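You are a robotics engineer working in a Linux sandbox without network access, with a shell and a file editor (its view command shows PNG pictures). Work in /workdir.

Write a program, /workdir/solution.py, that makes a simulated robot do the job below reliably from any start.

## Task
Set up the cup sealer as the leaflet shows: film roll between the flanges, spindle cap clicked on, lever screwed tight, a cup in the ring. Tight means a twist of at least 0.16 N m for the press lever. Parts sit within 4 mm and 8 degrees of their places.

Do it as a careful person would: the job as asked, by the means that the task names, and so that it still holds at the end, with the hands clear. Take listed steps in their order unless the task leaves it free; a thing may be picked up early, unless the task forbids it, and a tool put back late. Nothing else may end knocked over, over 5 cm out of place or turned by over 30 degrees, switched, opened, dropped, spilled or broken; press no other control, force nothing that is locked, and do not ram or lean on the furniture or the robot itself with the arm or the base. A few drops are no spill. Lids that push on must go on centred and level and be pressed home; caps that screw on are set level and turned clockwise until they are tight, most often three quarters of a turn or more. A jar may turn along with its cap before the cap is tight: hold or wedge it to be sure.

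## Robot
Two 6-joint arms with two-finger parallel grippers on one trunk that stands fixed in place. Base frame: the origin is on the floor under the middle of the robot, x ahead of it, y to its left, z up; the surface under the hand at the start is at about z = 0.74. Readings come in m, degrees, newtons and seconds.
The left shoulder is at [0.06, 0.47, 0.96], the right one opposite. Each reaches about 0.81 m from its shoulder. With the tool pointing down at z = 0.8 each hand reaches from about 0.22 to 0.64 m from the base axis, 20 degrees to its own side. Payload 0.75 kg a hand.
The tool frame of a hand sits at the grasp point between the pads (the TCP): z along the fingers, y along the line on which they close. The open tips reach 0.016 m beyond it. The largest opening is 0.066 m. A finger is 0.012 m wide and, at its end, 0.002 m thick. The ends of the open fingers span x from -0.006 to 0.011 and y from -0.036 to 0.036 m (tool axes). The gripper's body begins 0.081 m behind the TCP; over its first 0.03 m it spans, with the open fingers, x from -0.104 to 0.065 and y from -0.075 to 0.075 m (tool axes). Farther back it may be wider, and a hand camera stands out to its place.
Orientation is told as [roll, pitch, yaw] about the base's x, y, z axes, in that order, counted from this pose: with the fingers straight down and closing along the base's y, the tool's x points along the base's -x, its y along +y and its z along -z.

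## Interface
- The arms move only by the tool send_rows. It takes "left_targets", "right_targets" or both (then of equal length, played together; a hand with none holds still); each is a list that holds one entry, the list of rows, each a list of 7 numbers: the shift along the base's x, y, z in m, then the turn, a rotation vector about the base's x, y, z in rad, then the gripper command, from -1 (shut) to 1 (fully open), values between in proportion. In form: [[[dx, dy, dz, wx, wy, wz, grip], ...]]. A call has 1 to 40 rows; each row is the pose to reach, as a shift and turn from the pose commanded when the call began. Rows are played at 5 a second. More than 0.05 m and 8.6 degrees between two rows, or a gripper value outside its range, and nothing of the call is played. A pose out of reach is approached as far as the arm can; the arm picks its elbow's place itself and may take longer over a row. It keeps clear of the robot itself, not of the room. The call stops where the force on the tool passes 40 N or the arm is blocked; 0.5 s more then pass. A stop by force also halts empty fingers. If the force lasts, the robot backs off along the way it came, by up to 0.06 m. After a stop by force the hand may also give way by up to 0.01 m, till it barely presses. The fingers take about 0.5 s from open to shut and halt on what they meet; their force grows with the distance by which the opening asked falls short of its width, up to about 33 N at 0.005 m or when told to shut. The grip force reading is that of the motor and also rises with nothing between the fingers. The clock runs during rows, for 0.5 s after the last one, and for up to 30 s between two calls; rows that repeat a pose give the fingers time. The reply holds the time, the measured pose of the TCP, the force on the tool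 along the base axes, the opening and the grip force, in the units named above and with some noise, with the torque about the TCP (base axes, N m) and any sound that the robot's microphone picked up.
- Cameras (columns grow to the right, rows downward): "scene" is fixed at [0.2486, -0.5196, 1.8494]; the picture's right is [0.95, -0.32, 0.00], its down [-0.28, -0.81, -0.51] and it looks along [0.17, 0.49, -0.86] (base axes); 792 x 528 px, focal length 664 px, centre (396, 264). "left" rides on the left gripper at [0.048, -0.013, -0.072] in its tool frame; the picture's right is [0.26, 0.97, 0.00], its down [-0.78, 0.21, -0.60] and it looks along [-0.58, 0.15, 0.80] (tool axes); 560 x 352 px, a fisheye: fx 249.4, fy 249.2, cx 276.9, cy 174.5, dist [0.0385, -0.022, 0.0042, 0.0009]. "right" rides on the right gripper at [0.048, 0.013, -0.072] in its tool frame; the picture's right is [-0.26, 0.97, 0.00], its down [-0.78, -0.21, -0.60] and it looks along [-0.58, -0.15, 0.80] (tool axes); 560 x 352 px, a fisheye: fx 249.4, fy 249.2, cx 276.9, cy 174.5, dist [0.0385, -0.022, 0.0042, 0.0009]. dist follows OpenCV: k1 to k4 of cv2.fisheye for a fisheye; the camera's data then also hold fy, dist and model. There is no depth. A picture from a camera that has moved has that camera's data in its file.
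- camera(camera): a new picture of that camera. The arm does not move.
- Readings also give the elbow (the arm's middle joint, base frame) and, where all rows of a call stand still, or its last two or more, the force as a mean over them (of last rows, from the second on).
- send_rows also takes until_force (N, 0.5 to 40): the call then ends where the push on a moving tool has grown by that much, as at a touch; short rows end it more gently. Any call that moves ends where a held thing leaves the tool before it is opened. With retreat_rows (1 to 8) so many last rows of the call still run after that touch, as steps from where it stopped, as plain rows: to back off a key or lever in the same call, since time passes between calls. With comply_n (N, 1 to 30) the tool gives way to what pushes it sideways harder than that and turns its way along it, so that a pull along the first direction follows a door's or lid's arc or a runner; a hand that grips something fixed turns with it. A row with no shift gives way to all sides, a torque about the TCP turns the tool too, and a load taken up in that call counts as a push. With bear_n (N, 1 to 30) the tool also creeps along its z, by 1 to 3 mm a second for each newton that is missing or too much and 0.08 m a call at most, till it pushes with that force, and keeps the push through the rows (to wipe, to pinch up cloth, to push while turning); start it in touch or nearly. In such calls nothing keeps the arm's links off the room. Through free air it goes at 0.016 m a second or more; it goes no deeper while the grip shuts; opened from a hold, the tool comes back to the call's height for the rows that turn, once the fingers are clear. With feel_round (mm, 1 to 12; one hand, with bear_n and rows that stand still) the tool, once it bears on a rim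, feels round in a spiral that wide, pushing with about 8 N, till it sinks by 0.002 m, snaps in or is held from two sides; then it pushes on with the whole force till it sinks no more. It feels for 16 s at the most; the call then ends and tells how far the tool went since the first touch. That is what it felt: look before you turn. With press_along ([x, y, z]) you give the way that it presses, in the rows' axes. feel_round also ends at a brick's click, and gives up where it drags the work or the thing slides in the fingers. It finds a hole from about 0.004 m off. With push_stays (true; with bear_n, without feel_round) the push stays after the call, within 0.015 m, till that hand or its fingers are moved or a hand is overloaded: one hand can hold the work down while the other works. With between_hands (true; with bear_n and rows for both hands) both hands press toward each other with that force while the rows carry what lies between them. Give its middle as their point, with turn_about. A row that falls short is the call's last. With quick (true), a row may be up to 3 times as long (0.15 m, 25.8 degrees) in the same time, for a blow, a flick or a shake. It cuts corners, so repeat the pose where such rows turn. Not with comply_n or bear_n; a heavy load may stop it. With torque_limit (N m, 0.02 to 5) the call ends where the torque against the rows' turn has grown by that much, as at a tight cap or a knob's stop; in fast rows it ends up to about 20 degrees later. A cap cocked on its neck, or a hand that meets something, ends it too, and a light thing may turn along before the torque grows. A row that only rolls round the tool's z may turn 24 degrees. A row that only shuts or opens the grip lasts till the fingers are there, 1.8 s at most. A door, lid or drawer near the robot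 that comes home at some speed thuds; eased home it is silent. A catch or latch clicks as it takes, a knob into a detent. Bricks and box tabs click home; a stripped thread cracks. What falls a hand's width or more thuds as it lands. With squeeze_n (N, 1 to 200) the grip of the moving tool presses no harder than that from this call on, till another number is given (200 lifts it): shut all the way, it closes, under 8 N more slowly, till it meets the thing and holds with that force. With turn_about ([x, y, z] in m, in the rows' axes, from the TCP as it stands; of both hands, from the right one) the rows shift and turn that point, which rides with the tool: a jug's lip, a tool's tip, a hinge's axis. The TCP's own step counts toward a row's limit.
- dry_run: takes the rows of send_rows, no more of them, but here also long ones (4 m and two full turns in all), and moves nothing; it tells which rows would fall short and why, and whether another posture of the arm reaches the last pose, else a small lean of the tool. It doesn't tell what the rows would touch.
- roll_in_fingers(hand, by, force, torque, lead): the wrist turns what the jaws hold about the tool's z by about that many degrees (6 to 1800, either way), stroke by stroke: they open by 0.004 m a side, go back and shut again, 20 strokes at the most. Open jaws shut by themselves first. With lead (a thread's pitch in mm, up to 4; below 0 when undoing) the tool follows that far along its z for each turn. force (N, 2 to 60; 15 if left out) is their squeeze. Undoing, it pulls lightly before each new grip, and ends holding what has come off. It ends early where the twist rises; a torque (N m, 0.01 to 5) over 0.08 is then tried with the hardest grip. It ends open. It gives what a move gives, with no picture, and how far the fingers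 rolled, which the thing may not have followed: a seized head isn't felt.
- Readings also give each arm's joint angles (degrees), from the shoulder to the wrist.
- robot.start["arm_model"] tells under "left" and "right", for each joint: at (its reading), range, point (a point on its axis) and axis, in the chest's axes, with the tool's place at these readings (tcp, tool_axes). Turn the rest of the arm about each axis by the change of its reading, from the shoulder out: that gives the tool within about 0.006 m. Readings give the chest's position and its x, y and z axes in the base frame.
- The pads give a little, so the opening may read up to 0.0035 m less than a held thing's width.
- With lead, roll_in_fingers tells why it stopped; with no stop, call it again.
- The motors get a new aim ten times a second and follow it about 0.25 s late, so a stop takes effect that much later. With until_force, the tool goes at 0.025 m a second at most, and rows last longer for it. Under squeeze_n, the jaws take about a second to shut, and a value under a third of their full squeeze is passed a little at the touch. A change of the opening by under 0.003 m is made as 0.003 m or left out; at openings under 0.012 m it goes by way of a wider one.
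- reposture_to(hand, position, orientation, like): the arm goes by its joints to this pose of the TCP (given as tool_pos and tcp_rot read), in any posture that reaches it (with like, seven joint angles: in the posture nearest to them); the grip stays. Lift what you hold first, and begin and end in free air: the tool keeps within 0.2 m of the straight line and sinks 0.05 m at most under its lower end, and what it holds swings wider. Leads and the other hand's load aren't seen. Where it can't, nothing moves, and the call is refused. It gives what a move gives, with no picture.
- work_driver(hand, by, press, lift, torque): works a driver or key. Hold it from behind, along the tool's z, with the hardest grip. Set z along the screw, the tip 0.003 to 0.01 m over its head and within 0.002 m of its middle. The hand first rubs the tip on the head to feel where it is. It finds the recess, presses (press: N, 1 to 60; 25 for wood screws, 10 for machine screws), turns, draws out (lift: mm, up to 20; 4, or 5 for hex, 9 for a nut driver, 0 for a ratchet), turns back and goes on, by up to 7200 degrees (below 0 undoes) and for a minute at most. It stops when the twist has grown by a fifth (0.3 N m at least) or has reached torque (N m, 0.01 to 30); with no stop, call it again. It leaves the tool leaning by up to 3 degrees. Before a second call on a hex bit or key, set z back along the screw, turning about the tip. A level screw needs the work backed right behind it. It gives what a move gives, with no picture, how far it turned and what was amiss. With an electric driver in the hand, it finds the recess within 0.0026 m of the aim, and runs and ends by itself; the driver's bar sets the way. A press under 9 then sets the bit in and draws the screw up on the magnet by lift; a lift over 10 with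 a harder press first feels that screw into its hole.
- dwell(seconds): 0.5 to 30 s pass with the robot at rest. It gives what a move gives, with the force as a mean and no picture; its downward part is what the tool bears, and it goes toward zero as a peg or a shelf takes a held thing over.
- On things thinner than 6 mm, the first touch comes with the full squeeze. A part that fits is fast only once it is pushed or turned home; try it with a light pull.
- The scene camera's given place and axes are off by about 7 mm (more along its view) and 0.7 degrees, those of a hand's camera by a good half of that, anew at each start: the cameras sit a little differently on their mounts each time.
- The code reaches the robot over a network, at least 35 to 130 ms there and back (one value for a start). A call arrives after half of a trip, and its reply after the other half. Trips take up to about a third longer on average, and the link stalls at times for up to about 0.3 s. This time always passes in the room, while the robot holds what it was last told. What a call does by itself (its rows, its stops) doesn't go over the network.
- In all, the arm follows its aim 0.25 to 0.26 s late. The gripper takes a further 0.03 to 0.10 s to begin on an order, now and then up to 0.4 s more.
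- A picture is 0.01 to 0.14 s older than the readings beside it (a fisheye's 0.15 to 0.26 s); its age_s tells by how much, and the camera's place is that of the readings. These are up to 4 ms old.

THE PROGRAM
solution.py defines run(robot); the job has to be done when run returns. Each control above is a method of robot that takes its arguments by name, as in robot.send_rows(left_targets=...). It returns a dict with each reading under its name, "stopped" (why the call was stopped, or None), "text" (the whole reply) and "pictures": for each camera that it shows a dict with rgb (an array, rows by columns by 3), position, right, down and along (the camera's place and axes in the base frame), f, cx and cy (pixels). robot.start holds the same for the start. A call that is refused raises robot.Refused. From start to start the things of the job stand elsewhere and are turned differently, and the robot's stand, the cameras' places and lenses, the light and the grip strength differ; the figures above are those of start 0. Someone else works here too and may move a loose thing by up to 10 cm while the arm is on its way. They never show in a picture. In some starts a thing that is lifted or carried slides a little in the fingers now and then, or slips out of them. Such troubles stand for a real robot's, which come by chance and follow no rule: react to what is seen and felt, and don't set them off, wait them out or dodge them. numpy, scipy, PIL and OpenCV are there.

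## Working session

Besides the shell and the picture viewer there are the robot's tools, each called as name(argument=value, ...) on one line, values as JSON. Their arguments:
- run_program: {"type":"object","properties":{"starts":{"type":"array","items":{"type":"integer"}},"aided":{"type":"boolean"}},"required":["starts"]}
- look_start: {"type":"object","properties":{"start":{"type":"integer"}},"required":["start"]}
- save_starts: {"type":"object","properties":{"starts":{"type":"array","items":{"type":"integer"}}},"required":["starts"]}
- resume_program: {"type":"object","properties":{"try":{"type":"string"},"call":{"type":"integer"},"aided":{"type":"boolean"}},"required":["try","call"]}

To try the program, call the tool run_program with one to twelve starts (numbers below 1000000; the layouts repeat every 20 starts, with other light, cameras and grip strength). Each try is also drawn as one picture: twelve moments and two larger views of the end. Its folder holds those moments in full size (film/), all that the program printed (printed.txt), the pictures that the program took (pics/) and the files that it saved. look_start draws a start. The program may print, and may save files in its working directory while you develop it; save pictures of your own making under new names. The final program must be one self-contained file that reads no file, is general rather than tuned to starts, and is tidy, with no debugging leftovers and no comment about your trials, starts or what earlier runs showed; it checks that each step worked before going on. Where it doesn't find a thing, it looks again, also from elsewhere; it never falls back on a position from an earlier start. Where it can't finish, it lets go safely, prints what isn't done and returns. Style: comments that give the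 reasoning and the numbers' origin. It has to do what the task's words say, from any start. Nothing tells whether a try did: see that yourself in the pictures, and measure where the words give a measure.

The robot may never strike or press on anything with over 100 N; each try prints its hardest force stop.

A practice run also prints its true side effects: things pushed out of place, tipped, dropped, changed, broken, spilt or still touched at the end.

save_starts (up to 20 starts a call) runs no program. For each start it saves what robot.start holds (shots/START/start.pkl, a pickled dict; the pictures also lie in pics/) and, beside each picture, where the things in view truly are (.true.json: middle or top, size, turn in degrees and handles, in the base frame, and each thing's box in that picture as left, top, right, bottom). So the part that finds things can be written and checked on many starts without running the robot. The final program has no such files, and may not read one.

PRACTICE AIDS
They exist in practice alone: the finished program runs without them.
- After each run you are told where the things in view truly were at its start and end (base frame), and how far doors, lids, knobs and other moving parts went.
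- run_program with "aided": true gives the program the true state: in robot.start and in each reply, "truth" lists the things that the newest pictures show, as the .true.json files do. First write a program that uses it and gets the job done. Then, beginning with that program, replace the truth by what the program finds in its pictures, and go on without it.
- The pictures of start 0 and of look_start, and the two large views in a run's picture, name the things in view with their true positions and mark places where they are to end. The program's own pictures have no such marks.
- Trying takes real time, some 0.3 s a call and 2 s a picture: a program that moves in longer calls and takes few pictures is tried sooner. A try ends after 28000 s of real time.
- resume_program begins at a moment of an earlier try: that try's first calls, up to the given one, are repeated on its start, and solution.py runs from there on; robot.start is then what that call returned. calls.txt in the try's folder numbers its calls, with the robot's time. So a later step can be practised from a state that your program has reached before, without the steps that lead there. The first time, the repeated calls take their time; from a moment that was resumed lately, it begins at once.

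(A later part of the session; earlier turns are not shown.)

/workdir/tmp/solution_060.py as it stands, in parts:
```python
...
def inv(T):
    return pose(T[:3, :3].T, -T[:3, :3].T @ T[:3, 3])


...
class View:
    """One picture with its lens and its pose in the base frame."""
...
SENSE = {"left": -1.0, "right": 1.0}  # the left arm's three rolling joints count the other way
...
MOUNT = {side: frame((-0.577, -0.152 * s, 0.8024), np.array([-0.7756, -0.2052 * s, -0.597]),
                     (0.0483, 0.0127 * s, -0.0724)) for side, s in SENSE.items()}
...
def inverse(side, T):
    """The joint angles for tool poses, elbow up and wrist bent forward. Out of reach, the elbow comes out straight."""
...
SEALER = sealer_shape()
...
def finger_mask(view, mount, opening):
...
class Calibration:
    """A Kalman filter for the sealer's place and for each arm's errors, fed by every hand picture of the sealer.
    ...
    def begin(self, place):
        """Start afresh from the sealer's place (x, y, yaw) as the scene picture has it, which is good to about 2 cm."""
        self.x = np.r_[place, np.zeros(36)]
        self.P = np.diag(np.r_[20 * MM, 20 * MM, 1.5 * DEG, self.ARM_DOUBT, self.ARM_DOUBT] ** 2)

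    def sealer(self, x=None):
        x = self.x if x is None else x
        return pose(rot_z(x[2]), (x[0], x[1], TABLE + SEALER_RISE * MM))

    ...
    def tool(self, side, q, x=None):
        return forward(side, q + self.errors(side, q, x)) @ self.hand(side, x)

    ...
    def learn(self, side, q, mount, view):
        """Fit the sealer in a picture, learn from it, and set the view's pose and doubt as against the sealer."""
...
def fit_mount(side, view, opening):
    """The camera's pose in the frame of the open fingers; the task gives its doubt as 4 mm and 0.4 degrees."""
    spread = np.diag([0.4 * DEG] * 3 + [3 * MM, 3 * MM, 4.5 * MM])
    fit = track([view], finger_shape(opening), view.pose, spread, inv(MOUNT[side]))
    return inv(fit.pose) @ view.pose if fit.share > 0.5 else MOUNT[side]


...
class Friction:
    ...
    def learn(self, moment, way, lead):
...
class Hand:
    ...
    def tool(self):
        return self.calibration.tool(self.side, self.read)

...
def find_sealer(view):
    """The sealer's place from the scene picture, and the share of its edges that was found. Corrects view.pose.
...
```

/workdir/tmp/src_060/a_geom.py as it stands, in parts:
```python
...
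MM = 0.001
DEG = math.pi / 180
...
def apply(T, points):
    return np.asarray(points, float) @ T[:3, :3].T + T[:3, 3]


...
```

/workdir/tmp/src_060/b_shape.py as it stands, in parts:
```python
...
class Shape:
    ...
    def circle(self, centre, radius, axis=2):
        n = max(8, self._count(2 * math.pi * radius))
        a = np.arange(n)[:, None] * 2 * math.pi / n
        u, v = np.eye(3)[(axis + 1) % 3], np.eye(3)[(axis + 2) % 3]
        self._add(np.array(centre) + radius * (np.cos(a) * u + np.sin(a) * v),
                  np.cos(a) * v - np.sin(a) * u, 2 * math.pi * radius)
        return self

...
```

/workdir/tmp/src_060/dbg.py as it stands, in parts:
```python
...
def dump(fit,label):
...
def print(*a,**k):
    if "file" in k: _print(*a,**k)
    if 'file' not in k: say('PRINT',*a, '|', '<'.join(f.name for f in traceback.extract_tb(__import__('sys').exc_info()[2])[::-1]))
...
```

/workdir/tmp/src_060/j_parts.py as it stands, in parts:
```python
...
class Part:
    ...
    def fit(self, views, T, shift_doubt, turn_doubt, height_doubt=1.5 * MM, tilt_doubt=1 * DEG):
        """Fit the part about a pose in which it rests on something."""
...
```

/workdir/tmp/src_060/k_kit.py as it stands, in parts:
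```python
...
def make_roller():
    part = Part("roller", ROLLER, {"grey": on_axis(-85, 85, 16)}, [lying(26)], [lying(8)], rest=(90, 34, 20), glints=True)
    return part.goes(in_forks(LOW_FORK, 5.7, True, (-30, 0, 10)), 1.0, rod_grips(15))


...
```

View /workdir/tmp/m.png

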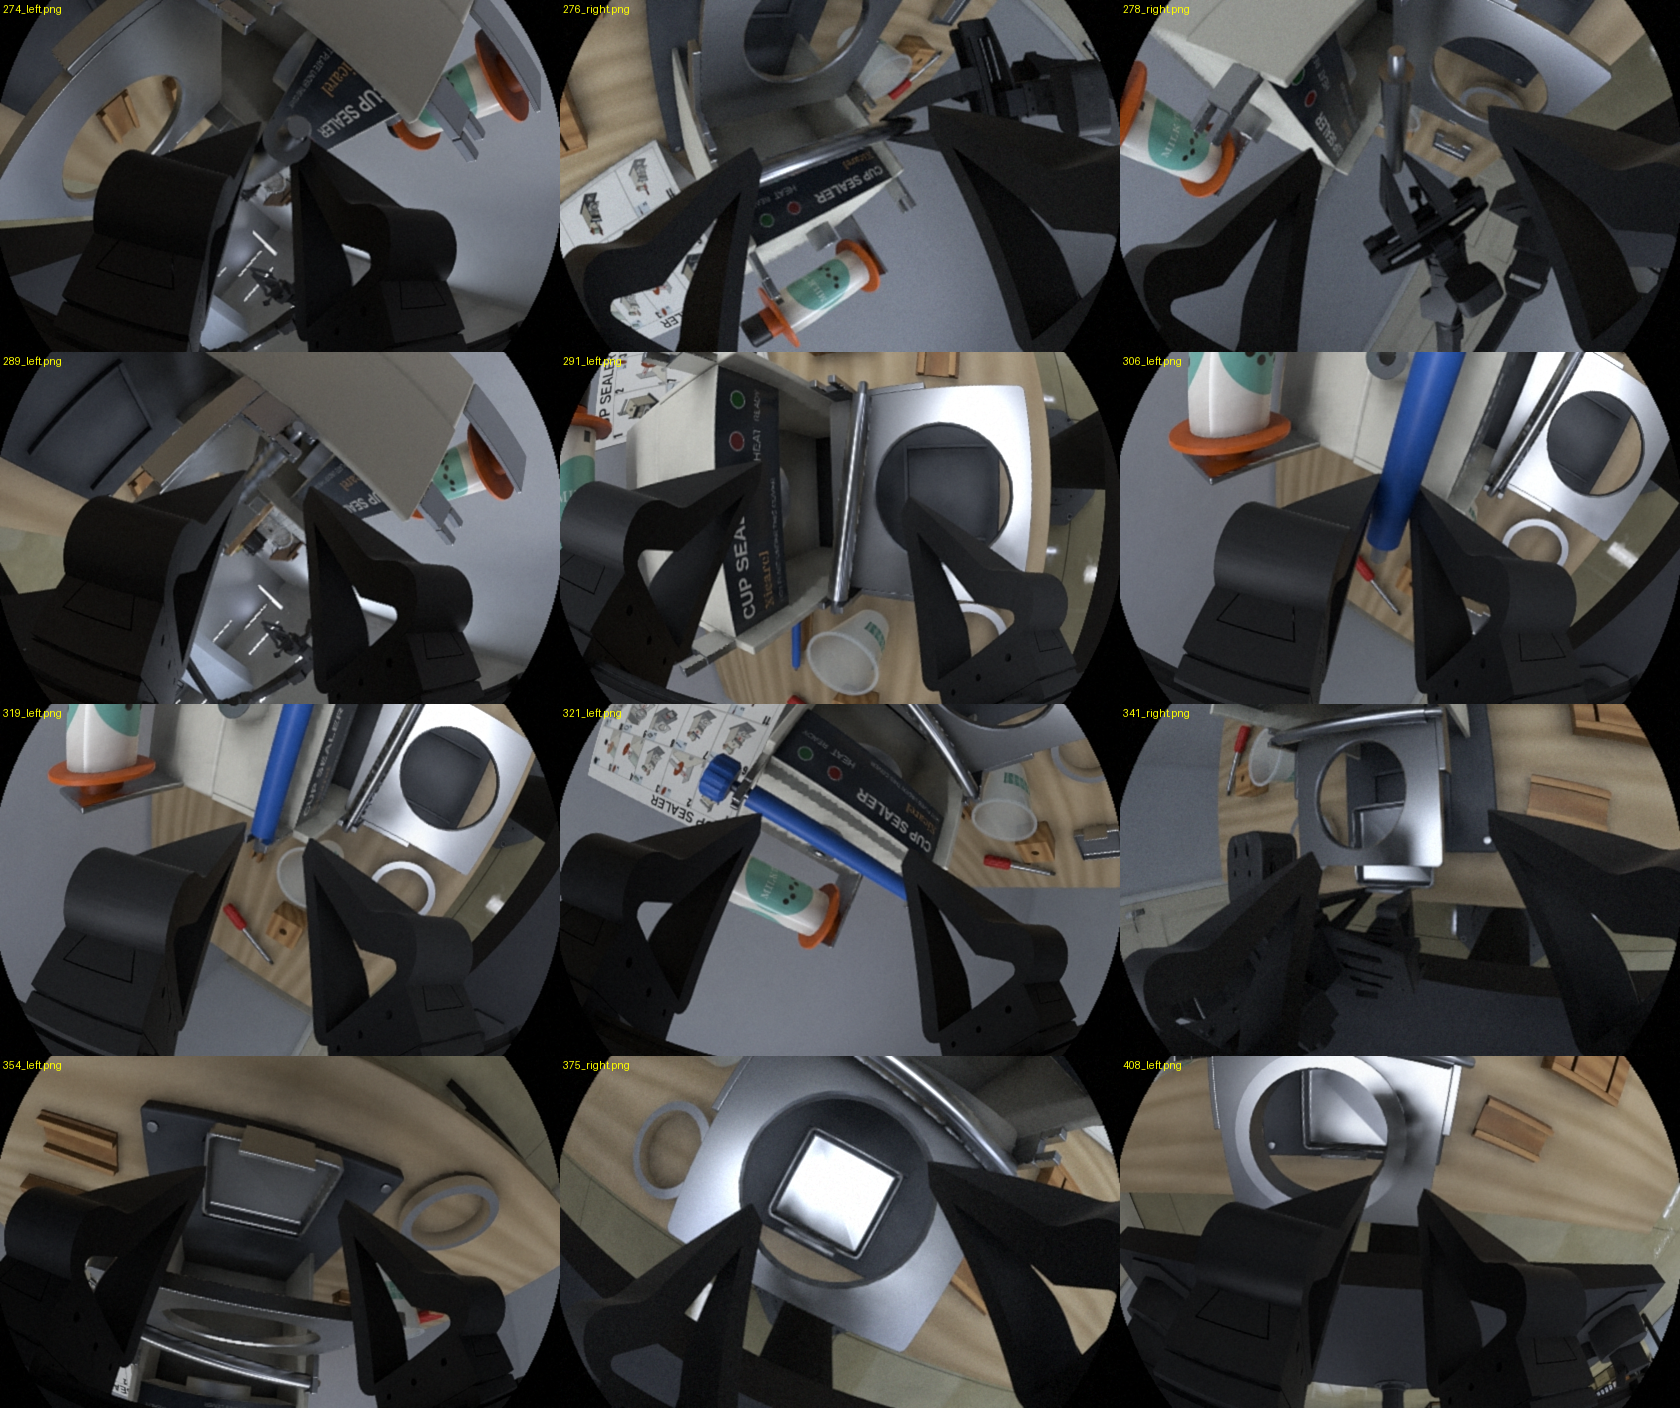

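```bash
cd /workdir && cat src/c_view.py src/g_calibration.py
```

```text
# ---------------------------------------------------------------- pictures and edge fitting

class View:
    """One picture with its lens and its pose in the base frame."""

    def __init__(self, picture):
        self.rgb = np.asarray(picture["rgb"])[:, :, :3]
        self.height, self.width = self.rgb.shape[:2]
        self.focal = np.array([picture["f"], picture.get("fy", picture["f"])], np.float32)
        self.centre = np.array([picture["cx"], picture["cy"]], np.float32)
        self.dist = np.array(picture["dist"], np.float32) if picture.get("model") == "fisheye" else None
        self.given = frame(picture["along"], np.array(picture["down"], float), picture["position"])
        self.pose = self.given
        self.doubt = np.zeros((6, 6))  # the pose errs by twist(doubt @ z), z being a unit normal
        self.blockers = {}  # name: (shape, pose) of the things that may be in the way
        self.usable = np.zeros((self.height, self.width), bool)
        self.usable[3:-3, 3:-3] = True
        if self.dist is not None:
            rows, columns = np.indices(self.usable.shape)
            # The fisheye's image circle ends about 280 px from its centre.
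            self.usable &= np.hypot(columns - self.centre[0], rows - self.centre[1]) < 272
        self.wood = self.read = None  # the table's tone in this camera, and the arm's readings
        self.source, self.by_hue = self, False  # copies of a view share what is worked out from its pixels
        self.maps, self.colours = {}, None

    def project(self, points):
        if self.dist is None:
            return self.centre + self.focal * points[..., :2] / np.maximum(points[..., 2:], 1e-3)
        r = np.maximum(np.hypot(points[..., 0], points[..., 1]), 1e-9)
        return self.centre + self.focal * points[..., :2] * (self._bend(np.arctan2(r, points[..., 2])) / r)[..., None]

    def _bend(self, angle):
        k, a = self.dist, angle * angle
        return angle * (1 + a * (k[0] + a * (k[1] + a * (k[2] + a * k[3]))))

    def rays(self, pixels):
        d = (np.asarray(pixels, float) - self.centre) / self.focal
        r = np.maximum(np.linalg.norm(d, axis=-1, keepdims=True), 1e-9)
        if self.dist is None:
            angle = np.arctan(r)
        else:
            angle = r.copy()
            for _ in range(5):
                angle += r - self._bend(angle)
        return np.concatenate([d / r * np.sin(angle), np.cos(angle)], axis=-1)

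    def lookup(self, image, pixels):
        """Nearest pixel values; outside the picture those of its border."""
        u = np.clip(np.rint(pixels[..., 0]), 0, self.width - 1).astype(int)
        v = np.clip(np.rint(pixels[..., 1]), 0, self.height - 1).astype(int)
        return image[v, u]

    def hues(self):
        """The same view with the edges of hue alone: the glint on a steel rod outshines its outline but has no hue."""
        view = copy.copy(self)
        view.by_hue = True
        return view

    def edge_maps(self, blur):
        """For each of 8 edge directions, how near every second pixel is to such an edge (up to 127)."""
        if (self.by_hue, blur) not in self.maps:
            gx, gy, light = gradients(self.source, self.by_hue)
            xx, xy, yy = (cv2.transform(a * b, np.ones((1, a.shape[2]))) for a, b in ((gx, gx), (gx, gy), (gy, gy)))
            maps = {1: [], 2: [], 3: [], 4: []}
            for a in np.arange(8) * math.pi / 8:
                c, s = math.cos(a), math.sin(a)
                across = np.maximum(c * c * xx + 2 * c * s * xy + s * s * yy, 0)
                along = np.maximum(xx + yy - across, 0)
                strength = edge_strength(np.sqrt(across) - 1.5 * np.sqrt(along), light)
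                strength = cv2.GaussianBlur(strength * self.usable, (0, 0), 0.8)
                # Less what is usual round about, or print and clutter would bear out any shape.
                for size, planes in maps.items():
                    spread = cv2.dilate(strength, cv2.getStructuringElement(cv2.MORPH_ELLIPSE, (2 * size + 1,) * 2))[::2, ::2]
                    near = cv2.GaussianBlur(spread, (0, 0), 0.3 * size) - 0.8 * cv2.blur(spread, (21, 21))
                    planes.append((127 * near * self.usable[::2, ::2]).astype(np.int8))
            self.maps.update({(self.by_hue, size): np.array(planes) for size, planes in maps.items()})
        return self.maps[self.by_hue, blur]

    def sees(self, points, ignore=(), margin=1.5 * MM):
        """The pixels of points, and which of these are in sight."""
        local = apply(inv(self.pose), points)
        pixels = self.project(local)
        seen = (local[:, 2] > 0.01) & self.lookup(self.usable, pixels)
        for name, (shape, T) in self.blockers.items():
            if name not in ignore and seen.any():
                back = inv(T)
                seen[seen] = ~shape.hides(apply(back, self.pose[:3, 3]), apply(back, points[seen]), margin)
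        return pixels, seen


@functools.lru_cache(maxsize=5)
def gradients(view, by_hue):
    """x and y gradients of brightness and two colour differences, or of hue alone, and the local brightness."""
    if by_hue:
        r, g, b = cv2.split(110 * np.log(cv2.GaussianBlur(view.rgb.astype(np.float32), (0, 0), 0.8) + 20))
        planes, light = cv2.merge([r - g, b - g]), np.full(r.shape, 60, np.float32)
    else:
        r, g, b = cv2.split(view.rgb.astype(np.float32))
        light = cv2.GaussianBlur(0.3 * r + 0.5 * g + 0.2 * b, (0, 0), 0.6)
        planes = np.dstack([light, cv2.GaussianBlur(cv2.merge([r - g, 0.5 * (r + g) - b]), (0, 0), 0.9)])
        light = cv2.GaussianBlur(light, (0, 0), 1.5)
    return cv2.Scharr(planes, cv2.CV_32F, 1, 0) / 32, cv2.Scharr(planes, cv2.CV_32F, 0, 1) / 32, light


def edge_strength(gradient, light):
    """Gradients as 0 to 1: relative to the brightness, above the grain, and saturating so that glints don't rule."""
    g = np.maximum(gradient - 0.7, 0) / (light + 25)
    return g / (g + 0.025)


class Outline:
    """The edge points of a shape that a view should show."""

    def __init__(self, view, shape, T, ignore=()):
        self.view, self.shape, self.pose = view, shape, T
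        M = inv(view.pose) @ T
        eye = inv(M)[:3, 3]
        points, tangents, lengths = shape.edges(eye)
        pixels, seen = view.sees(apply(T, points), ignore)
        k = np.flatnonzero(seen)
        k = k[shape.clear | ~shape.hides(eye, points[k])]
        step = view.project(apply(M, points[k] + tangents[k] * MM)) - pixels[k]
        scale = np.maximum(np.linalg.norm(step, axis=1), 1e-6)
        self.points, self.pixels = points[k], pixels[k]
        self.normals = np.c_[-step[:, 1], step[:, 0]] / scale[:, None]
        # Each point counts for the length of edge that it stands for, up to 4 px.
        self.weights = np.minimum(scale * lengths[k] / MM / 4, 1.0)

    def search(self, reach):
        """Find the candidate edges up to reach px to either side of each point."""
        gx, gy, light = gradients(self.view.source, self.view.by_hue)
        offsets = np.arange(-reach - 1, reach + 2, dtype=np.float32)
        n = self.normals[:, None, :]
        t = np.stack([n[..., 1], -n[..., 0]], axis=-1)
        line = self.pixels[:, None, :] + offsets[None, :, None] * n

        def sample(image, at):
            return cv2.remap(image, at.astype(np.float32), None, cv2.INTER_LINEAR, borderMode=cv2.BORDER_REPLICATE)

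        x, y = (sum(sample(g, line + d * t) for d in (-1.5, 0, 1.5)) / 3 for g in (gx, gy))
        across = np.linalg.norm(x * n[..., :1] + y * n[..., 1:], axis=2)
        along = np.linalg.norm(x * t[..., :1] + y * t[..., 1:], axis=2)
        before, here, after = across[:, :-2], across[:, 1:-1], across[:, 2:]
        peak = (here >= before) & (here > after) & self.view.lookup(self.view.usable, line[:, 1:-1])
        self.offsets = offsets[1:-1] + np.where(peak, 0.5 * (after - before) / np.maximum(2 * here - before - after, 1e-6), 0)
        self.strengths = peak * edge_strength(here - 1.2 * along[:, 1:-1], sample(light, line)[:, 1:-1])
        # Two model edges under 2.5 px apart melt into one in the picture, which then lies on neither.
        i, j = cKDTree(self.pixels).query_pairs(4.0, output_type="ndarray").T
        gap = np.abs(((self.pixels[i] - self.pixels[j]) * self.normals[i]).sum(1))
        melt = (gap > 0.7) & (gap < 2.5) & (np.abs((self.normals[i] * self.normals[j]).sum(1)) > 0.95)
        self.trust = np.ones(len(self.pixels))
        self.trust[np.r_[i[melt], j[melt]]] = 0.25

    def moved(self, T):
        """How far each point moves across its edge when the shape goes to this pose."""
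        return ((self.view.project(apply(inv(self.view.pose) @ T, self.points)) - self.pixels) * self.normals).sum(1)

    def scores(self, moves, blur, count=160):
        """How well the picture's edges bear out the shape after each of these moves, which hardly change its aspect."""
        if self.weights.sum() < 3:
            return np.zeros(len(moves))
        view, total = self.view, np.cumsum(self.weights)
        k = np.searchsorted(total, (np.arange(count) + 0.5) * total[-1] / count)
        bins = np.rint(np.arctan2(self.normals[k, 1], self.normals[k, 0]) * 8 / math.pi).astype(int) % 8
        points, maps, out = apply(self.pose, self.points[k]).astype(np.float32), view.edge_maps(blur), []
        for chunk in np.array_split((inv(view.pose) @ moves).astype(np.float32), len(moves) // 400 + 1):
            pixels = view.project(points @ chunk[:, :3, :3].transpose(0, 2, 1) + chunk[:, None, :3, 3])
            u = np.clip(np.rint(pixels[..., 0] / 2), 0, maps.shape[2] - 1).astype(int)
            v = np.clip(np.rint(pixels[..., 1] / 2), 0, maps.shape[1] - 1).astype(int)
            out.append(maps[bins, v, u].mean(1) / 127)
        return np.concatenate(out)

    def match(self, moved, sigma):
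        """Each point's distance to the edge that probably is its own, and how sure that is."""
        gaps = self.offsets - moved[:, None]
        odds = self.strengths * np.exp(-0.5 * (gaps / sigma) ** 2)
        total = odds.sum(1)
        return (odds * gaps).sum(1) / (total + 1e-9), total / (total + 0.15)


class Fit:
    """Fits the pose place(x) of a shape to the edges in some views. x is scaled so that its prior is a unit normal.

    Each view's own pose may give way within its doubt."""

    def __init__(self, views, shape, place, x, reaches=(4, 3, 2, 2), ignore=()):
        size = len(x)
        x = np.r_[x, np.zeros(6 * len(views))]

        def seen(k, x):
            view = views[k]
            return view.pose @ twist(view.doubt @ x[size + 6 * k:][:6]) @ inv(view.pose) @ place(x[:size])

        for reach in reaches:
            found = []
            for k, view in enumerate(views):
                T = seen(k, x)
                outline = Outline(view, shape, T, ignore)
                if len(outline.points) >= 4:
                    outline.search(reach + 1)
                    chain = np.zeros((6, len(x)))
                    for i in [*range(size), *range(size + 6 * k, size + 6 * k + 6)]:
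                        chain[:, i] = _small_twist(inv(T) @ seen(k, x + 1e-3 * np.eye(len(x))[i])) / 1e-3
                    slopes = np.array([outline.moved(T @ twist(1e-5 * e)) for e in np.eye(6)]).T / 1e-5
                    found.append((k, outline, slopes @ chain))
            for sigma in np.maximum(np.array([0.6, 0.5, 0.4]) * reach, 0.8):
                information, pull = np.eye(len(x)), -x
                for k, outline, J in found:
                    gap, sure = outline.match(outline.moved(seen(k, x)), sigma)
                    # Neighbouring points err alike, so one counts as 1.5 px although it's measured to 0.3 px.
                    w = outline.weights * outline.trust * sure / (1.5 ** 2 + 0.3 * sigma ** 2)
                    information = information + J.T @ (J * w[:, None])
                    pull = pull + J.T @ (w * gap)
                x += np.linalg.solve(information, pull)
        self.x, self.pose, self.surprise = x[:size], place(x[:size]), float(x @ x)
        self.covariance = np.linalg.inv(information)[:size, :size]
        self.seen = [seen(k, x) for k in range(len(views))]  # the pose as each view has it
        self.found = [(o, o.match(o.moved(seen(k, x)), 1.0)[1]) for k, o, _ in found]
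        self.sizes, self.supports = np.zeros((2, len(views)))  # how much edge each view should show, and does show
        for (k, _, _), (outline, sure) in zip(found, self.found):
            self.sizes[k], self.supports[k] = outline.weights.sum(), outline.weights @ sure
        self.support = self.supports.sum()
        self.share = self.support / max(self.sizes.sum(), 1e-9)
        # The same with the views counting alike, as long as each has a fair length of edge to show.
        counts = np.minimum(1.0, 30 / (self.sizes + 1e-9))
        self.agreement = counts @ self.supports / max(counts @ self.sizes, 1e-9)


def _small_twist(T):
    return np.array([T[2, 1], T[0, 2], T[1, 0], *T[:3, 3]])


def grid(*axes):
    return np.stack(np.meshgrid(*axes, indexing="ij"), axis=-1).reshape(-1, len(axes))


def twists(vectors):
    moves = np.tile(np.eye(4), (len(vectors), 1, 1))
    moves[:, :3, :3] = Rotation.from_rotvec(vectors[:, :3]).as_matrix()
    moves[:, :3, 3] = vectors[:, 3:]
    return moves


def shifts(vectors):
    return twists(np.c_[np.zeros((len(vectors), 3)), vectors])


def track(views, shape, before, spread, after=np.eye(4), ignore=()):
    """Fit a shape that is expected at before @ twist(spread @ z) @ after, z being a unit normal.

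    Where the doubt spans more than a few pixels, likely poses are first drawn by lot and scored."""

    def place(z):
        return before @ twist(spread @ z) @ after

    size = spread.shape[1]
    starts = np.zeros((1, size))
    outlines = [Outline(view, shape, before @ after, ignore) for view in views]
    weights = np.concatenate([o.weights for o in outlines])
    slopes = np.array([np.concatenate([o.moved(place(0.01 * e)) for o in outlines]) for e in np.eye(size)]) / 0.01
    squares, ways = np.linalg.eigh((slopes * weights) @ slopes.T / (weights.sum() + 1e-9))
    pixels = np.sqrt(np.maximum(squares, 1e-9))
    if pixels.max() > 2.5:
        lots = np.random.default_rng(0)
        Z = lots.normal(size=(3000, size)) * 1.4
        for blur in (4, 2, 1):
            moves = before @ twists(Z @ spread.T) @ inv(before)
            scores = sum(o.weights.sum() * o.scores(moves, blur, 160 // len(views)) for o in outlines) / weights.sum()
            best = Z[np.argsort(0.002 * (Z * Z).sum(1) - scores)[:40]]
            Z = np.repeat(best, 30, axis=0) + (lots.normal(size=(1200, size)) * np.minimum(0.5, 0.5 * blur / pixels)) @ ways.T
        for z in best:
            if len(starts) < 4 and np.linalg.norm((starts[1:] - z) @ ways * pixels, axis=1).min(initial=9) > 2:
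                starts = np.r_[starts, [z]]
    return max((Fit(views, shape, place, z, ignore=ignore) for z in starts), key=lambda f: f.share - 0.003 * f.surprise)


# ---------------------------------------------------------------- where the hands truly are

class Calibration:
    """A Kalman filter for the sealer's place and for each arm's errors, fed by every hand picture of the sealer.

    The readings of an arm are off by a constant angle at each joint and by a bend that grows with gravity's
    moment. A small offset of the hand takes up what the fit of the camera to the fingers leaves over."""

    ARM_DOUBT = np.r_[np.array([0.6, 0.6, 0.6, 2.2, 2.2, 2.2]) * DEG,  # joint offsets
                      np.array([0.01, 0.06, 0.1, 0.4, 0.4, 0.4]) * DEG,  # bend per N m
                      [0.4 * DEG] * 3, [1 * MM] * 3]  # the hand's offset
    LEFT_OVER = np.array([0.15 * DEG] * 3 + [0.7 * MM] * 3)  # what this model misses in a single picture
    PLACE = {"left": slice(3, 21), "right": slice(21, 39)}

    def __init__(self):
        self.begin(np.zeros(3))

    def begin(self, place):
        """Start afresh from the sealer's place (x, y, yaw) as the scene picture has it, which is good to about 2 cm."""
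        self.x = np.r_[place, np.zeros(36)]
        self.P = np.diag(np.r_[20 * MM, 20 * MM, 1.5 * DEG, self.ARM_DOUBT, self.ARM_DOUBT] ** 2)

    def sealer(self, x=None):
        x = self.x if x is None else x
        return pose(rot_z(x[2]), (x[0], x[1], TABLE + SEALER_RISE * MM))

    def errors(self, side, q, x=None):
        """True joint angles less read ones."""
        own = (self.x if x is None else x)[self.PLACE[side]]
        return own[:6] + own[6:12] * moments(side, q)

    def hand(self, side, x=None):
        return twist((self.x if x is None else x)[self.PLACE[side]][12:])

    def tool(self, side, q, x=None):
        return forward(side, q + self.errors(side, q, x)) @ self.hand(side, x)

    def _expect(self, side, q, mount, x):
        """The sealer's pose in the camera's frame, and its derivatives by the state."""
        def seen(x):
            return inv(self.tool(side, q, x) @ mount) @ self.sealer(x)

        M = seen(x)
        J, back = np.zeros((6, len(x))), inv(M)
        for i in [0, 1, 2, *range(len(x))[self.PLACE[side]]]:
            J[:, i] = _small_twist(seen(x + 1e-6 * np.eye(len(x))[i]) @ back) / 1e-6
        return M, J

    def learn(self, side, q, mount, view):
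        """Fit the sealer in a picture, learn from it, and set the view's pose and doubt as against the sealer."""
        M, J = self._expect(side, q, mount, self.x)
        spread = np.linalg.cholesky(J @ self.P @ J.T + np.diag(self.LEFT_OVER ** 2))
        view.pose, view.doubt = self.tool(side, q) @ mount, np.zeros((6, 6))
        fit = track([view], SEALER, view.pose, spread, M, ("sealer",))
        view.fit = fit if fit.support > 40 and fit.share > 0.5 and norm(fit.x) < 7 else None
        if view.fit is None:
            view.doubt = spread
            return
        seen = inv(view.pose) @ fit.pose
        # The picture's own evidence, with the prior taken out again, as information about a twist of the fitted pose.
        whiten = np.linalg.inv(spread)
        information, pull = whiten.T @ (np.linalg.inv(fit.covariance) - np.eye(6)) @ whiten, whiten.T @ fit.x
        soften = np.linalg.inv(np.eye(6) + information * self.LEFT_OVER ** 2)
        information, pull = soften @ information, soften @ pull
        x, prior = self.x, np.linalg.inv(self.P)
        for _ in range(3):
            M, J = self._expect(side, q, mount, x)
            total = prior + J.T @ information @ J
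            x = x + np.linalg.solve(total, J.T @ (information @ untwist(seen @ inv(M)) + pull) - prior @ (x - self.x))
        self.x, self.P = x, np.linalg.inv(total)
        view.pose, view.doubt = self.sealer() @ inv(seen), spread @ np.linalg.cholesky(fit.covariance)


def fit_mount(side, view, opening):
    """The camera's pose in the frame of the open fingers; the task gives its doubt as 4 mm and 0.4 degrees."""
    spread = np.diag([0.4 * DEG] * 3 + [3 * MM, 3 * MM, 4.5 * MM])
    fit = track([view], finger_shape(opening), view.pose, spread, inv(MOUNT[side]))
    return inv(fit.pose) @ view.pose if fit.share > 0.5 else MOUNT[side]
```

```bash
cd /workdir && cat src/b_shape.py | sed -n 1,152p; cat src/d_arm.py | sed -n 1,81p; cat lg.sh sm.sh; ls tmp | tail -40 | tr '\n' ' '
```

```text
# ---------------------------------------------------------------- edge models

class Shape:
    """A rigid thing as its edges and as the solids that hide them. Built in mm, kept in m."""

    def __init__(self, spacing=3.0, clear=False):
        self.spacing, self.clear = spacing, clear  # a clear thing shows its own far edges
        self.points, self.tangents, self.lengths = np.zeros((0, 3)), np.zeros((0, 3)), np.zeros(0)
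        self.cones = []  # (the two centres, the two radii, the count of points on each outline)
        self.solids = []  # (low corner, high corner, axis, outer circle or None, bore or None)

    def _count(self, length):
        return max(2, int(round(length / self.spacing)))

    def _add(self, points, tangents, length):
        self.points = np.r_[self.points, points * MM]
        self.tangents = np.r_[self.tangents, tangents]
        self.lengths = np.r_[self.lengths, np.full(len(points), length * MM / len(points))]

    def line(self, *corners):
        for a, b in zip(np.array(corners[:-1], float), np.array(corners[1:], float)):
            n = self._count(norm(b - a))
            along = (np.arange(n)[:, None] + 0.5) / n
            self._add(a + (b - a) * along, np.tile(unit(b - a), (n, 1)), norm(b - a))
        return self

    def circle(self, centre, radius, axis=2):
        n = max(8, self._count(2 * math.pi * radius))
        a = np.arange(n)[:, None] * 2 * math.pi / n
        u, v = np.eye(3)[(axis + 1) % 3], np.eye(3)[(axis + 2) % 3]
        self._add(np.array(centre) + radius * (np.cos(a) * u + np.sin(a) * v),
                  np.cos(a) * v - np.sin(a) * u, 2 * math.pi * radius)
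        return self

    def box(self, xs, ys, zs, edges=True, bore=None):
        """A box; bore = (x, y, radius) is a hole through it along z."""
        if edges:
            for z in zs:
                self.line(*[(xs[i], ys[j], z) for i, j in ((0, 0), (0, 1), (1, 1), (1, 0), (0, 0))])
            for x in xs:
                for y in ys:
                    self.line((x, y, zs[0]), (x, y, zs[1]))
        ends = np.sort(np.array([xs, ys, zs], float), axis=1) * MM
        self.solids.append((ends[:, 0], ends[:, 1], 2, None, None if bore is None else np.array(bore) * MM))
        return self

    def tube(self, ends, radius, bore=0.0, at=(0, 0), axis=2, rims=(0, 1), solid=True):
        """A cylinder, or with two radii a cone, along an axis; at gives the other two coordinates."""
        radii = np.broadcast_to(np.array(radius, float), 2)
        centres = np.array([np.insert(np.array(at, float), axis, e) for e in ends])
        for i in rims:
            self.circle(centres[i], radii[i], axis)
            if bore:
                self.circle(centres[i], bore, axis)
        self.cones.append((centres * MM, radii * MM, self._count(abs(ends[1] - ends[0]))))
        return self.ring(ends, radii.min(), bore, at, axis) if solid else self

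    def ring(self, ends, radius, bore=0.0, at=(0, 0), axis=2):
        """A round solid without edges."""
        low, high = (np.insert(np.add(at, side * radius), axis, end) * MM for side, end in zip((-1.0, 1.0), sorted(ends)))
        self.solids.append((low, high, axis, np.r_[at, radius] * MM, np.r_[at, bore] * MM if bore else None))
        return self

    def edges(self, eye):
        """Edge points, tangents and lengths, with the outlines of round parts as seen from eye."""
        parts = [(self.points, self.tangents, self.lengths)]
        for centres, radii, n in self.cones:
            length = norm(centres[1] - centres[0])
            axis = (centres[1] - centres[0]) / length
            height = (eye - centres[0]) @ axis
            out = eye - centres[0] - height * axis
            cos = (radii[0] + (radii[1] - radii[0]) * height / length) / max(norm(out), 1e-9)
            if abs(cos) < 0.97:
                out = unit(out)
                along = (np.arange(n)[:, None] + 0.5) / n
                for side in (-1, 1):
                    radial = cos * out + side * math.sqrt(1 - cos * cos) * np.cross(axis, out)
                    a, b = centres + radii[:, None] * radial
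                    parts.append((a + (b - a) * along, np.tile(unit(b - a), (n, 1)), np.full(n, length / n)))
        return [np.concatenate(c) for c in zip(*parts)]

    def hides(self, eye, points, margin=-0.4 * MM):
        """Which points have a solid between them and the eye. The solids grow by margin."""
        d = points - eye
        d[np.abs(d) < 1e-9] = 1e-9
        hidden = np.zeros(len(points), bool)
        if not self.solids:
            return hidden
        near = np.flatnonzero(np.less(*_through_box(eye, d, *self.bounds, margin)))
        for low, high, axis, outer, bore in self.solids if len(near) else []:
            enter, leave = _through_box(eye, d[near], low, high, margin)
            crossed = (enter < leave) & ~hidden[near]
            if not crossed.any():
                continue
            k, enter, leave = near[crossed], enter[crossed], leave[crossed]
            plane = [i for i in range(3) if i != axis]
            if outer is not None:
                a, b = _through_circle(eye[plane] - outer[:2], d[k][:, plane], outer[2] + margin)
                enter, leave = np.maximum(enter, a), np.minimum(leave, b)
            hit = enter < leave
            if bore is not None:
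                a, b = _through_circle(eye[plane] - bore[:2], d[k][:, plane], bore[2] - margin)
                hit &= (enter < a) | (leave > b)
            hidden[k] = hit
        return hidden

    def distance(self, points):
        """The distance of points from the solids; below zero inside them."""
        nearest = np.full(len(points), 9.0)
        for low, high, axis, outer, bore in self.solids:
            out = np.maximum(low - points, points - high)
            plane = [i for i in range(3) if i != axis]
            if outer is not None:
                out[:, plane[0]] = np.linalg.norm(points[:, plane] - outer[:2], axis=1) - outer[2]
                out[:, plane[1]] = -9.0
            if bore is not None:
                out[:, plane[0]] = np.maximum(out[:, plane[0]],
                                              bore[2] - np.linalg.norm(points[:, plane] - bore[:2], axis=1))
            nearest = np.minimum(nearest, np.linalg.norm(np.maximum(out, 0), axis=1) + np.minimum(out.max(1), 0))
        return nearest

    def bounds(self):
        return np.min([s[0] for s in self.solids], axis=0), np.max([s[1] for s in self.solids], axis=0)

    def balls(self):
        """Balls (x, y, z, radius) that stand for the shape while it is carried."""
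        balls = [np.c_[self.points, np.zeros(len(self.points))][::max(1, len(self.points) // 40)]]
        for centres, radii, _ in self.cones:
            count = int(norm(centres[1] - centres[0]) / max(radii.min(), 15 * MM))
            if count > 1:
                balls.append(np.linspace(*np.c_[centres, radii], count + 2)[1:-1])
        return np.concatenate(balls)


def _through_box(origin, d, low, high, margin):
    """Where the segments from origin to origin + d enter and leave a box."""
    a, b = ((low - margin - origin) / d).T, ((high + margin - origin) / d).T
    first, last = np.minimum(a, b), np.maximum(a, b)
    return (np.maximum(np.maximum(first[0], first[1]), np.maximum(first[2], 0)),
            np.minimum(np.minimum(last[0], last[1]), np.minimum(last[2], 1)))


def _through_circle(origin, d, radius):
    """Where rays enter and leave a circle about zero; an empty span for those that miss it."""
    a, b = (d * d).sum(1), d @ origin
    disc = b * b - a * (origin @ origin - radius * radius)
    root = np.sqrt(np.maximum(disc, 0))
    return np.where(disc > 0, (-b - root) / a, 9.0), np.where(disc > 0, (-b + root) / a, -9.0)


# ---------------------------------------------------------------- arm kinematics

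# Link lengths as robot.start["arm_model"] gives them. Its third joint never moves, so a posture is the other six angles.
SHOULDER = {"left": np.array([0.06, 0.47, 0.96]), "right": np.array([0.06, -0.47, 0.96])}
SENSE = {"left": -1.0, "right": 1.0}  # the left arm's three rolling joints count the other way
UPPER_ARM, FOREARM, HAND = np.array([0.0595, 0.0, 0.3]), 0.3, 0.1998
# The hand cameras on their nominal mounts, in the tool frame.
MOUNT = {side: frame((-0.577, -0.152 * s, 0.8024), np.array([-0.7756, -0.2052 * s, -0.597]),
                     (0.0483, 0.0127 * s, -0.0724)) for side, s in SENSE.items()}


def chain(side, q):
    """The tool pose, and a point on and the direction of each joint's axis."""
    s = SENSE[side]
    R1 = rot_z(s * q[0])
    elbow = SHOULDER[side] + R1 @ rot_y(q[1]) @ UPPER_ARM
    R3 = R1 @ rot_y(q[1] + q[2])
    wrist = elbow + FOREARM * R3[:, 2]
    R4 = R3 @ rot_z(s * q[3])
    R6 = R4 @ rot_y(q[4]) @ rot_z(s * q[5])
    return (pose(R6, wrist + HAND * R6[:, 2]),
            np.array([SHOULDER[side], SHOULDER[side], elbow, wrist, wrist, wrist]),
            np.array([s * EZ, R1[:, 1], R1[:, 1], s * R3[:, 2], R4[:, 1], s * R6[:, 2]]))


def forward(side, q):
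    return chain(side, q)[0]


def inverse(side, T):
    """The joint angles for tool poses, elbow up and wrist bent forward. Out of reach, the elbow comes out straight."""
    s = SENSE[side]
    x, y, z = np.moveaxis(T[..., :3, 3] - HAND * T[..., :3, 2] - SHOULDER[side], -1, 0)
    upper, lean = norm(UPPER_ARM), math.atan2(UPPER_ARM[0], UPPER_ARM[2])
    cos = np.clip((x * x + y * y + z * z - upper ** 2 - FOREARM ** 2) / (2 * upper * FOREARM), -1, 1)
    bend, waist = np.arccos(cos), np.arctan2(y, x)
    shoulder = np.arctan2(np.hypot(x, y), z) - lean - np.arctan2(FOREARM * np.sin(bend), upper + FOREARM * cos)
    forearm = Rotation.from_euler("ZY", np.c_[np.ravel(waist), np.ravel(shoulder + bend + lean)])
    M = forearm.inv().as_matrix().reshape(T[..., :3, :3].shape) @ T[..., :3, :3]
    return np.stack([s * waist, shoulder, bend + lean, s * np.arctan2(M[..., 1, 2], M[..., 0, 2]),
                     np.arccos(np.clip(M[..., 2, 2], -1, 1)), s * np.arctan2(M[..., 2, 1], -M[..., 2, 0])], axis=-1)


def forward_many(side, Q):
    """Tool poses and elbows for many postures."""
    s = SENSE[side]
    upper = Rotation.from_euler("ZY", np.c_[s * Q[:, 0], Q[:, 1]])
    fore = upper * Rotation.from_euler("Y", Q[:, 2:3])
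    T = np.tile(np.eye(4), (len(Q), 1, 1))
    T[:, :3, :3] = (fore * Rotation.from_euler("ZYZ", Q[:, 3:] * (s, 1, s))).as_matrix()
    elbows = SHOULDER[side] + upper.apply(UPPER_ARM)
    T[:, :3, 3] = elbows + fore.apply((0, 0, FOREARM)) + HAND * T[:, :3, 2]
    return T, elbows


def jacobian(side, q, point):
    """The tool's turn and the shift of a point that rides on it, for each joint's turn."""
    _, points, axes = chain(side, q)
    return np.c_[axes, np.cross(axes, point - points)].T


def moments(side, q):
    """Gravity's moment about each joint in N m. Upper arm, forearm and hand of such an arm weigh about 0.8 kg each."""
    T, points, axes = chain(side, q)
    centres = np.array([0.3 * points[1] + 0.7 * points[2], 0.4 * points[2] + 0.6 * points[3], apply(T, (-0.02, 0, -0.1))])
    borne = np.array([centres[k:].sum(0) - len(centres[k:]) * p for k, p in zip((0, 0, 1, 2, 2, 2), points)])
    return (np.cross(borne, (0, 0, -0.8 * 9.81)) * axes).sum(1)


# The postures in use: inside the arm model's ranges by more than the readings err, the elbow never quite straight
# and the wrist never straight, as there the robot's choice of joints for a pose can't be foreseen.
LOWEST = np.array([-100, -95, 24, -165, 16, -168]) * DEG
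HIGHEST = np.array([100, 66, 168, 165, 120, 168]) * DEG
WELL_BENT = 48 * DEG  # with a straighter elbow, the joints' friction alone reads as 25 N and more, near the stop at 40 N


def slack(Q):
    """How far postures are inside those bounds."""
    return np.minimum(Q - LOWEST, HIGHEST - Q).min(-1)


#!/bin/bash
# lg.sh 027_start5 [pattern]: key lines of a log
grep -E "${2:-=====|PRINT|MEASURE|choose|slide |enter|poke|stroke|thread|TEXT heard|SNAP end}" /workdir/runs/$1/log.txt | cut -c1-${3:-150}
#!/bin/bash
# sm.sh 036: incidents of all starts of a run
for d in /workdir/runs/$1_start*; do echo "#### $(basename $d) $(grep -c 'PRINT done' $d/log.txt) done, $(tail -1 $d/log.txt | cut -c1-7) s, narrow routes $(grep -c ROUTE $d/log.txt)"; grep -E "PRINT [^d]|TEXT heard: [^s]|HOLD False|enter False|caught False|Traceback" $d/log.txt | sed 's/the commanded pose is now the measured one//; s/(the readings are from after the stop)//' | cut -c1-${2:-210} | head -${3:-14}; done
poses.pkl pt0.txt pt1.txt pt2.txt pt3.txt scene.pkl sf.pkl sf2.pkl solution_040.py solution_045.py solution_054.py solution_059.py solution_060.py src_054 src_056b src_059 src_060 src_ctx10a src_ctx11a src_ctx12a src_ctx3 src_ctx5 src_ctx6a src_ctx7a src_ctx8a src_ctx9a stack.py t200.py t200b.py t_cap.py t_fs.py t_ho.py t_pk.py t_pk2.py t_sl.py truth.pkl v.png v1.png v2.png w.py 
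```

```bash
cd /workdir && cat > tmp/off2.py <<'EOF'
"""Rebuild the calibrated views of a run from its saved pictures."""
import sys, json, glob, pickle, os, importlib.util
import numpy as np, cv2
spec=importlib.util.spec_from_file_location('S',os.environ.get('SOL','/workdir/tmp/solution_060.py')); S=importlib.util.module_from_spec(spec); spec.loader.exec_module(S)
globals().update({k:v for k,v in vars(S).items() if not k.startswith('__')})
def load(f):
    d=json.load(open(f[:-4]+'.json')); d['rgb']=cv2.imread(f)[:,:,::-1].copy(); return View(d)
def opening_of(view,mount):
    g=cv2.GaussianBlur(view.rgb.max(2).astype(np.float32),(0,0),1)
    best=[]
    for o in np.arange(0,0.067,0.003):
        m=finger_mask(view,mount,o)&view.usable
        best.append((np.minimum(g[m],90).mean(),o))
    return min(best)[1]
def rebuild(run):
    P='/workdir/runs/%s/pics/'%run
    cal=Calibration(); cal.begin(find_sealer(load(P+'001_scene.png'))[0])
    mounts={s:fit_mount(s,load(P+'000_%s.png'%s),0.066) for s in SENSE}; out={}
    for f in sorted(glob.glob(P+'*.png')):
        n,side=os.path.basename(f)[:-4].split('_')
        if side=='scene' or n=='000': continue
        v=load(f); q=inverse(side,v.given@inv(MOUNT[side])); o=opening_of(v,mounts[side])
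        v.usable&=~finger_mask(v,mounts[side],o); cal.learn(side,q,mounts[side],v)
        out[int(n)]=dict(f=f,side=side,pose=v.pose,doubt=v.doubt,opening=o,mount=mounts[side],sealer=cal.sealer(),fit=v.fit is not None,tool=cal.tool(side,q),q=q)
    pickle.dump(out,open('/workdir/tmp/views_%s.pkl'%run,'wb'))
def view_of(d):
    v=load(d['f']); v.usable&=~finger_mask(v,d['mount'],d['opening']); v.pose,v.doubt=d['pose'],d['doubt']; v.blockers={'sealer':(SEALER,d['sealer'])}
    v.wood=np.array([4.8,0.22,-0.3]); return v
if __name__=='__main__': rebuild(sys.argv[1])
EOF
nproc; time (ls -d runs/06[01]_start* | xargs -n1 basename | OMP_NUM_THREADS=1 xargs -P $(nproc) -n1 timeout 550 python3 tmp/off2.py 2>&1 | tail -5); ls tmp/views_*
```

```text
2
tmp/views_060_start400.pkl
tmp/views_060_start401.pkl
tmp/views_060_start402.pkl
tmp/views_060_start403.pkl
tmp/views_060_start404.pkl
tmp/views_060_start405.pkl
tmp/views_060_start406.pkl
tmp/views_060_start407.pkl
tmp/views_060_start408.pkl
tmp/views_060_start409.pkl
tmp/views_060_start410.pkl
tmp/views_060_start411.pkl
tmp/views_061_start412.pkl
tmp/views_061_start413.pkl
tmp/views_061_start414.pkl
tmp/views_061_start415.pkl
tmp/views_061_start416.pkl
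tmp/views_061_start417.pkl
tmp/views_061_start418.pkl
tmp/views_061_start419.pkl
real	1m57.124s
user	3m41.571s
sys	0m3.275s
```

```bash
cd /workdir && cat > tmp/t_rod.py <<'EOF'
import sys; sys.path.insert(0,'/workdir/tmp')
from off2 import *
from PIL import Image
np.set_printoptions(precision=1,suppress=True,linewidth=200)
D=pickle.load(open('/workdir/tmp/views_061_start413.pkl','rb'))
part=make_roller(); sealer=D[291]['sealer']; seat=sealer@part.seat.place
def ends(T): return apply(inv(sealer),apply(T,np.array([(0,0,-0.082),(0,0,0.082)])))*1000-apply(part.seat.place,np.array([(0,0,-0.082),(0,0,0.082)]))*1000
def draw(fit):
    ims=[]
    for o,sure in fit.found:
        v=o.view; im=cv2.resize(v.rgb,None,fx=1.5,fy=1.5,interpolation=cv2.INTER_CUBIC).copy()
        for p,s in zip(o.pixels,sure):
            q=(p+.5)*1.5-.5; cv2.circle(im,(int(q[0]*16),int(q[1]*16)),11,(0,255,0) if s>.5 else (255,0,255),-1,cv2.LINE_AA,4)
        ims.append(im)
    return np.concatenate(ims,1)
for ns,k in (((289,291),1),((289,291),2.5),((291,),1),((291,426),2.5),((291,428),2.5),((426,428),2.5),((291,426),1),((426,428),1)):
    views=[view_of(D[n]) for n in ns]
    f=part.fit(views,seat,*np.array([3*MM,3*DEG,3*MM,3*DEG])*k)
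    print(ns,k,[D[n]['opening'] for n in ns],'share %.2f agree %.2f col %.2f'%(f.share,f.agreement,f.colour),f.supports,f.sizes,f.believable,ends(f.pose).ravel())
    if ns==(289,291) and k==1: Image.fromarray(draw(f)).save('tmp/v.png')
for n in (274,289):
    print(n,apply(inv(sealer),D[n]['tool'][:3,3])*1000,(inv(sealer)@D[n]['tool'])[:3,:3].T*100)
EOF
python3 tmp/t_rod.py
```

```text
(289, 291) 1 [np.float64(0.027), np.float64(0.066)] share 0.59 agree 0.55 col 0.02 [20.  73.7] [ 44.1 115.3] False [ -3.8   0.4 -10.6  -5.4   0.2  -1.3]
(289, 291) 2.5 [np.float64(0.027), np.float64(0.066)] share 0.61 agree 0.58 col 0.02 [22.  74.5] [ 42.6 115.6] True [ -2.    1.3 -13.4  -5.6   0.8  -1.2]
(291,) 1 [np.float64(0.066)] share 0.64 agree 0.64 col 0.03 [74.6] [116.] True [-8.4  2.4 -2.1 -4.1  2.3 -4.7]
(291, 426) 2.5 [np.float64(0.066), np.float64(0.066)] share 0.56 agree 0.54 col 0.05 [85.7 45.2] [133.2 101.5] False [-24.7   1.  -18.2  -8.8  -1.6   6. ]
(291, 428) 2.5 [np.float64(0.066), np.float64(0.066)] share 0.63 agree 0.61 col 0.05 [84.1 43.8] [123.8  80.2] True [-23.6   2.  -20.5  -5.6  -0.2  -0.6]
(426, 428) 2.5 [np.float64(0.066), np.float64(0.066)] share 0.60 agree 0.60 col 0.02 [38.2 39. ] [62.7 66.5] False [-10.3   5.3 -28.1   6.2   2.7  -3.7]
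(291, 426) 1 [np.float64(0.066), np.float64(0.066)] share 0.51 agree 0.48 col 0.02 [75.4 25.9] [117.2  82.7] False [-5.5  0.3 -7.9 -5.   0.2 -2.4]
(426, 428) 1 [np.float64(0.066), np.float64(0.066)] share 0.56 agree 0.56 col 0.02 [42.4 40.5] [75.3 71.9] False [-13.5   4.2 -25.    4.    1.8  -3. ]
274 [-74.2  60.2 213.3] [[ 60.9  70.  -37.3]
 [ 50.6   1.9  86.3]
 [ 61.1 -71.4 -34.2]]
289 [-83.4 101.2 183.6] [[ 61.8  69.9 -36.1]
 [ 50.9  -0.5  86.1]
 [ 60.  -71.5 -35.9]]
```

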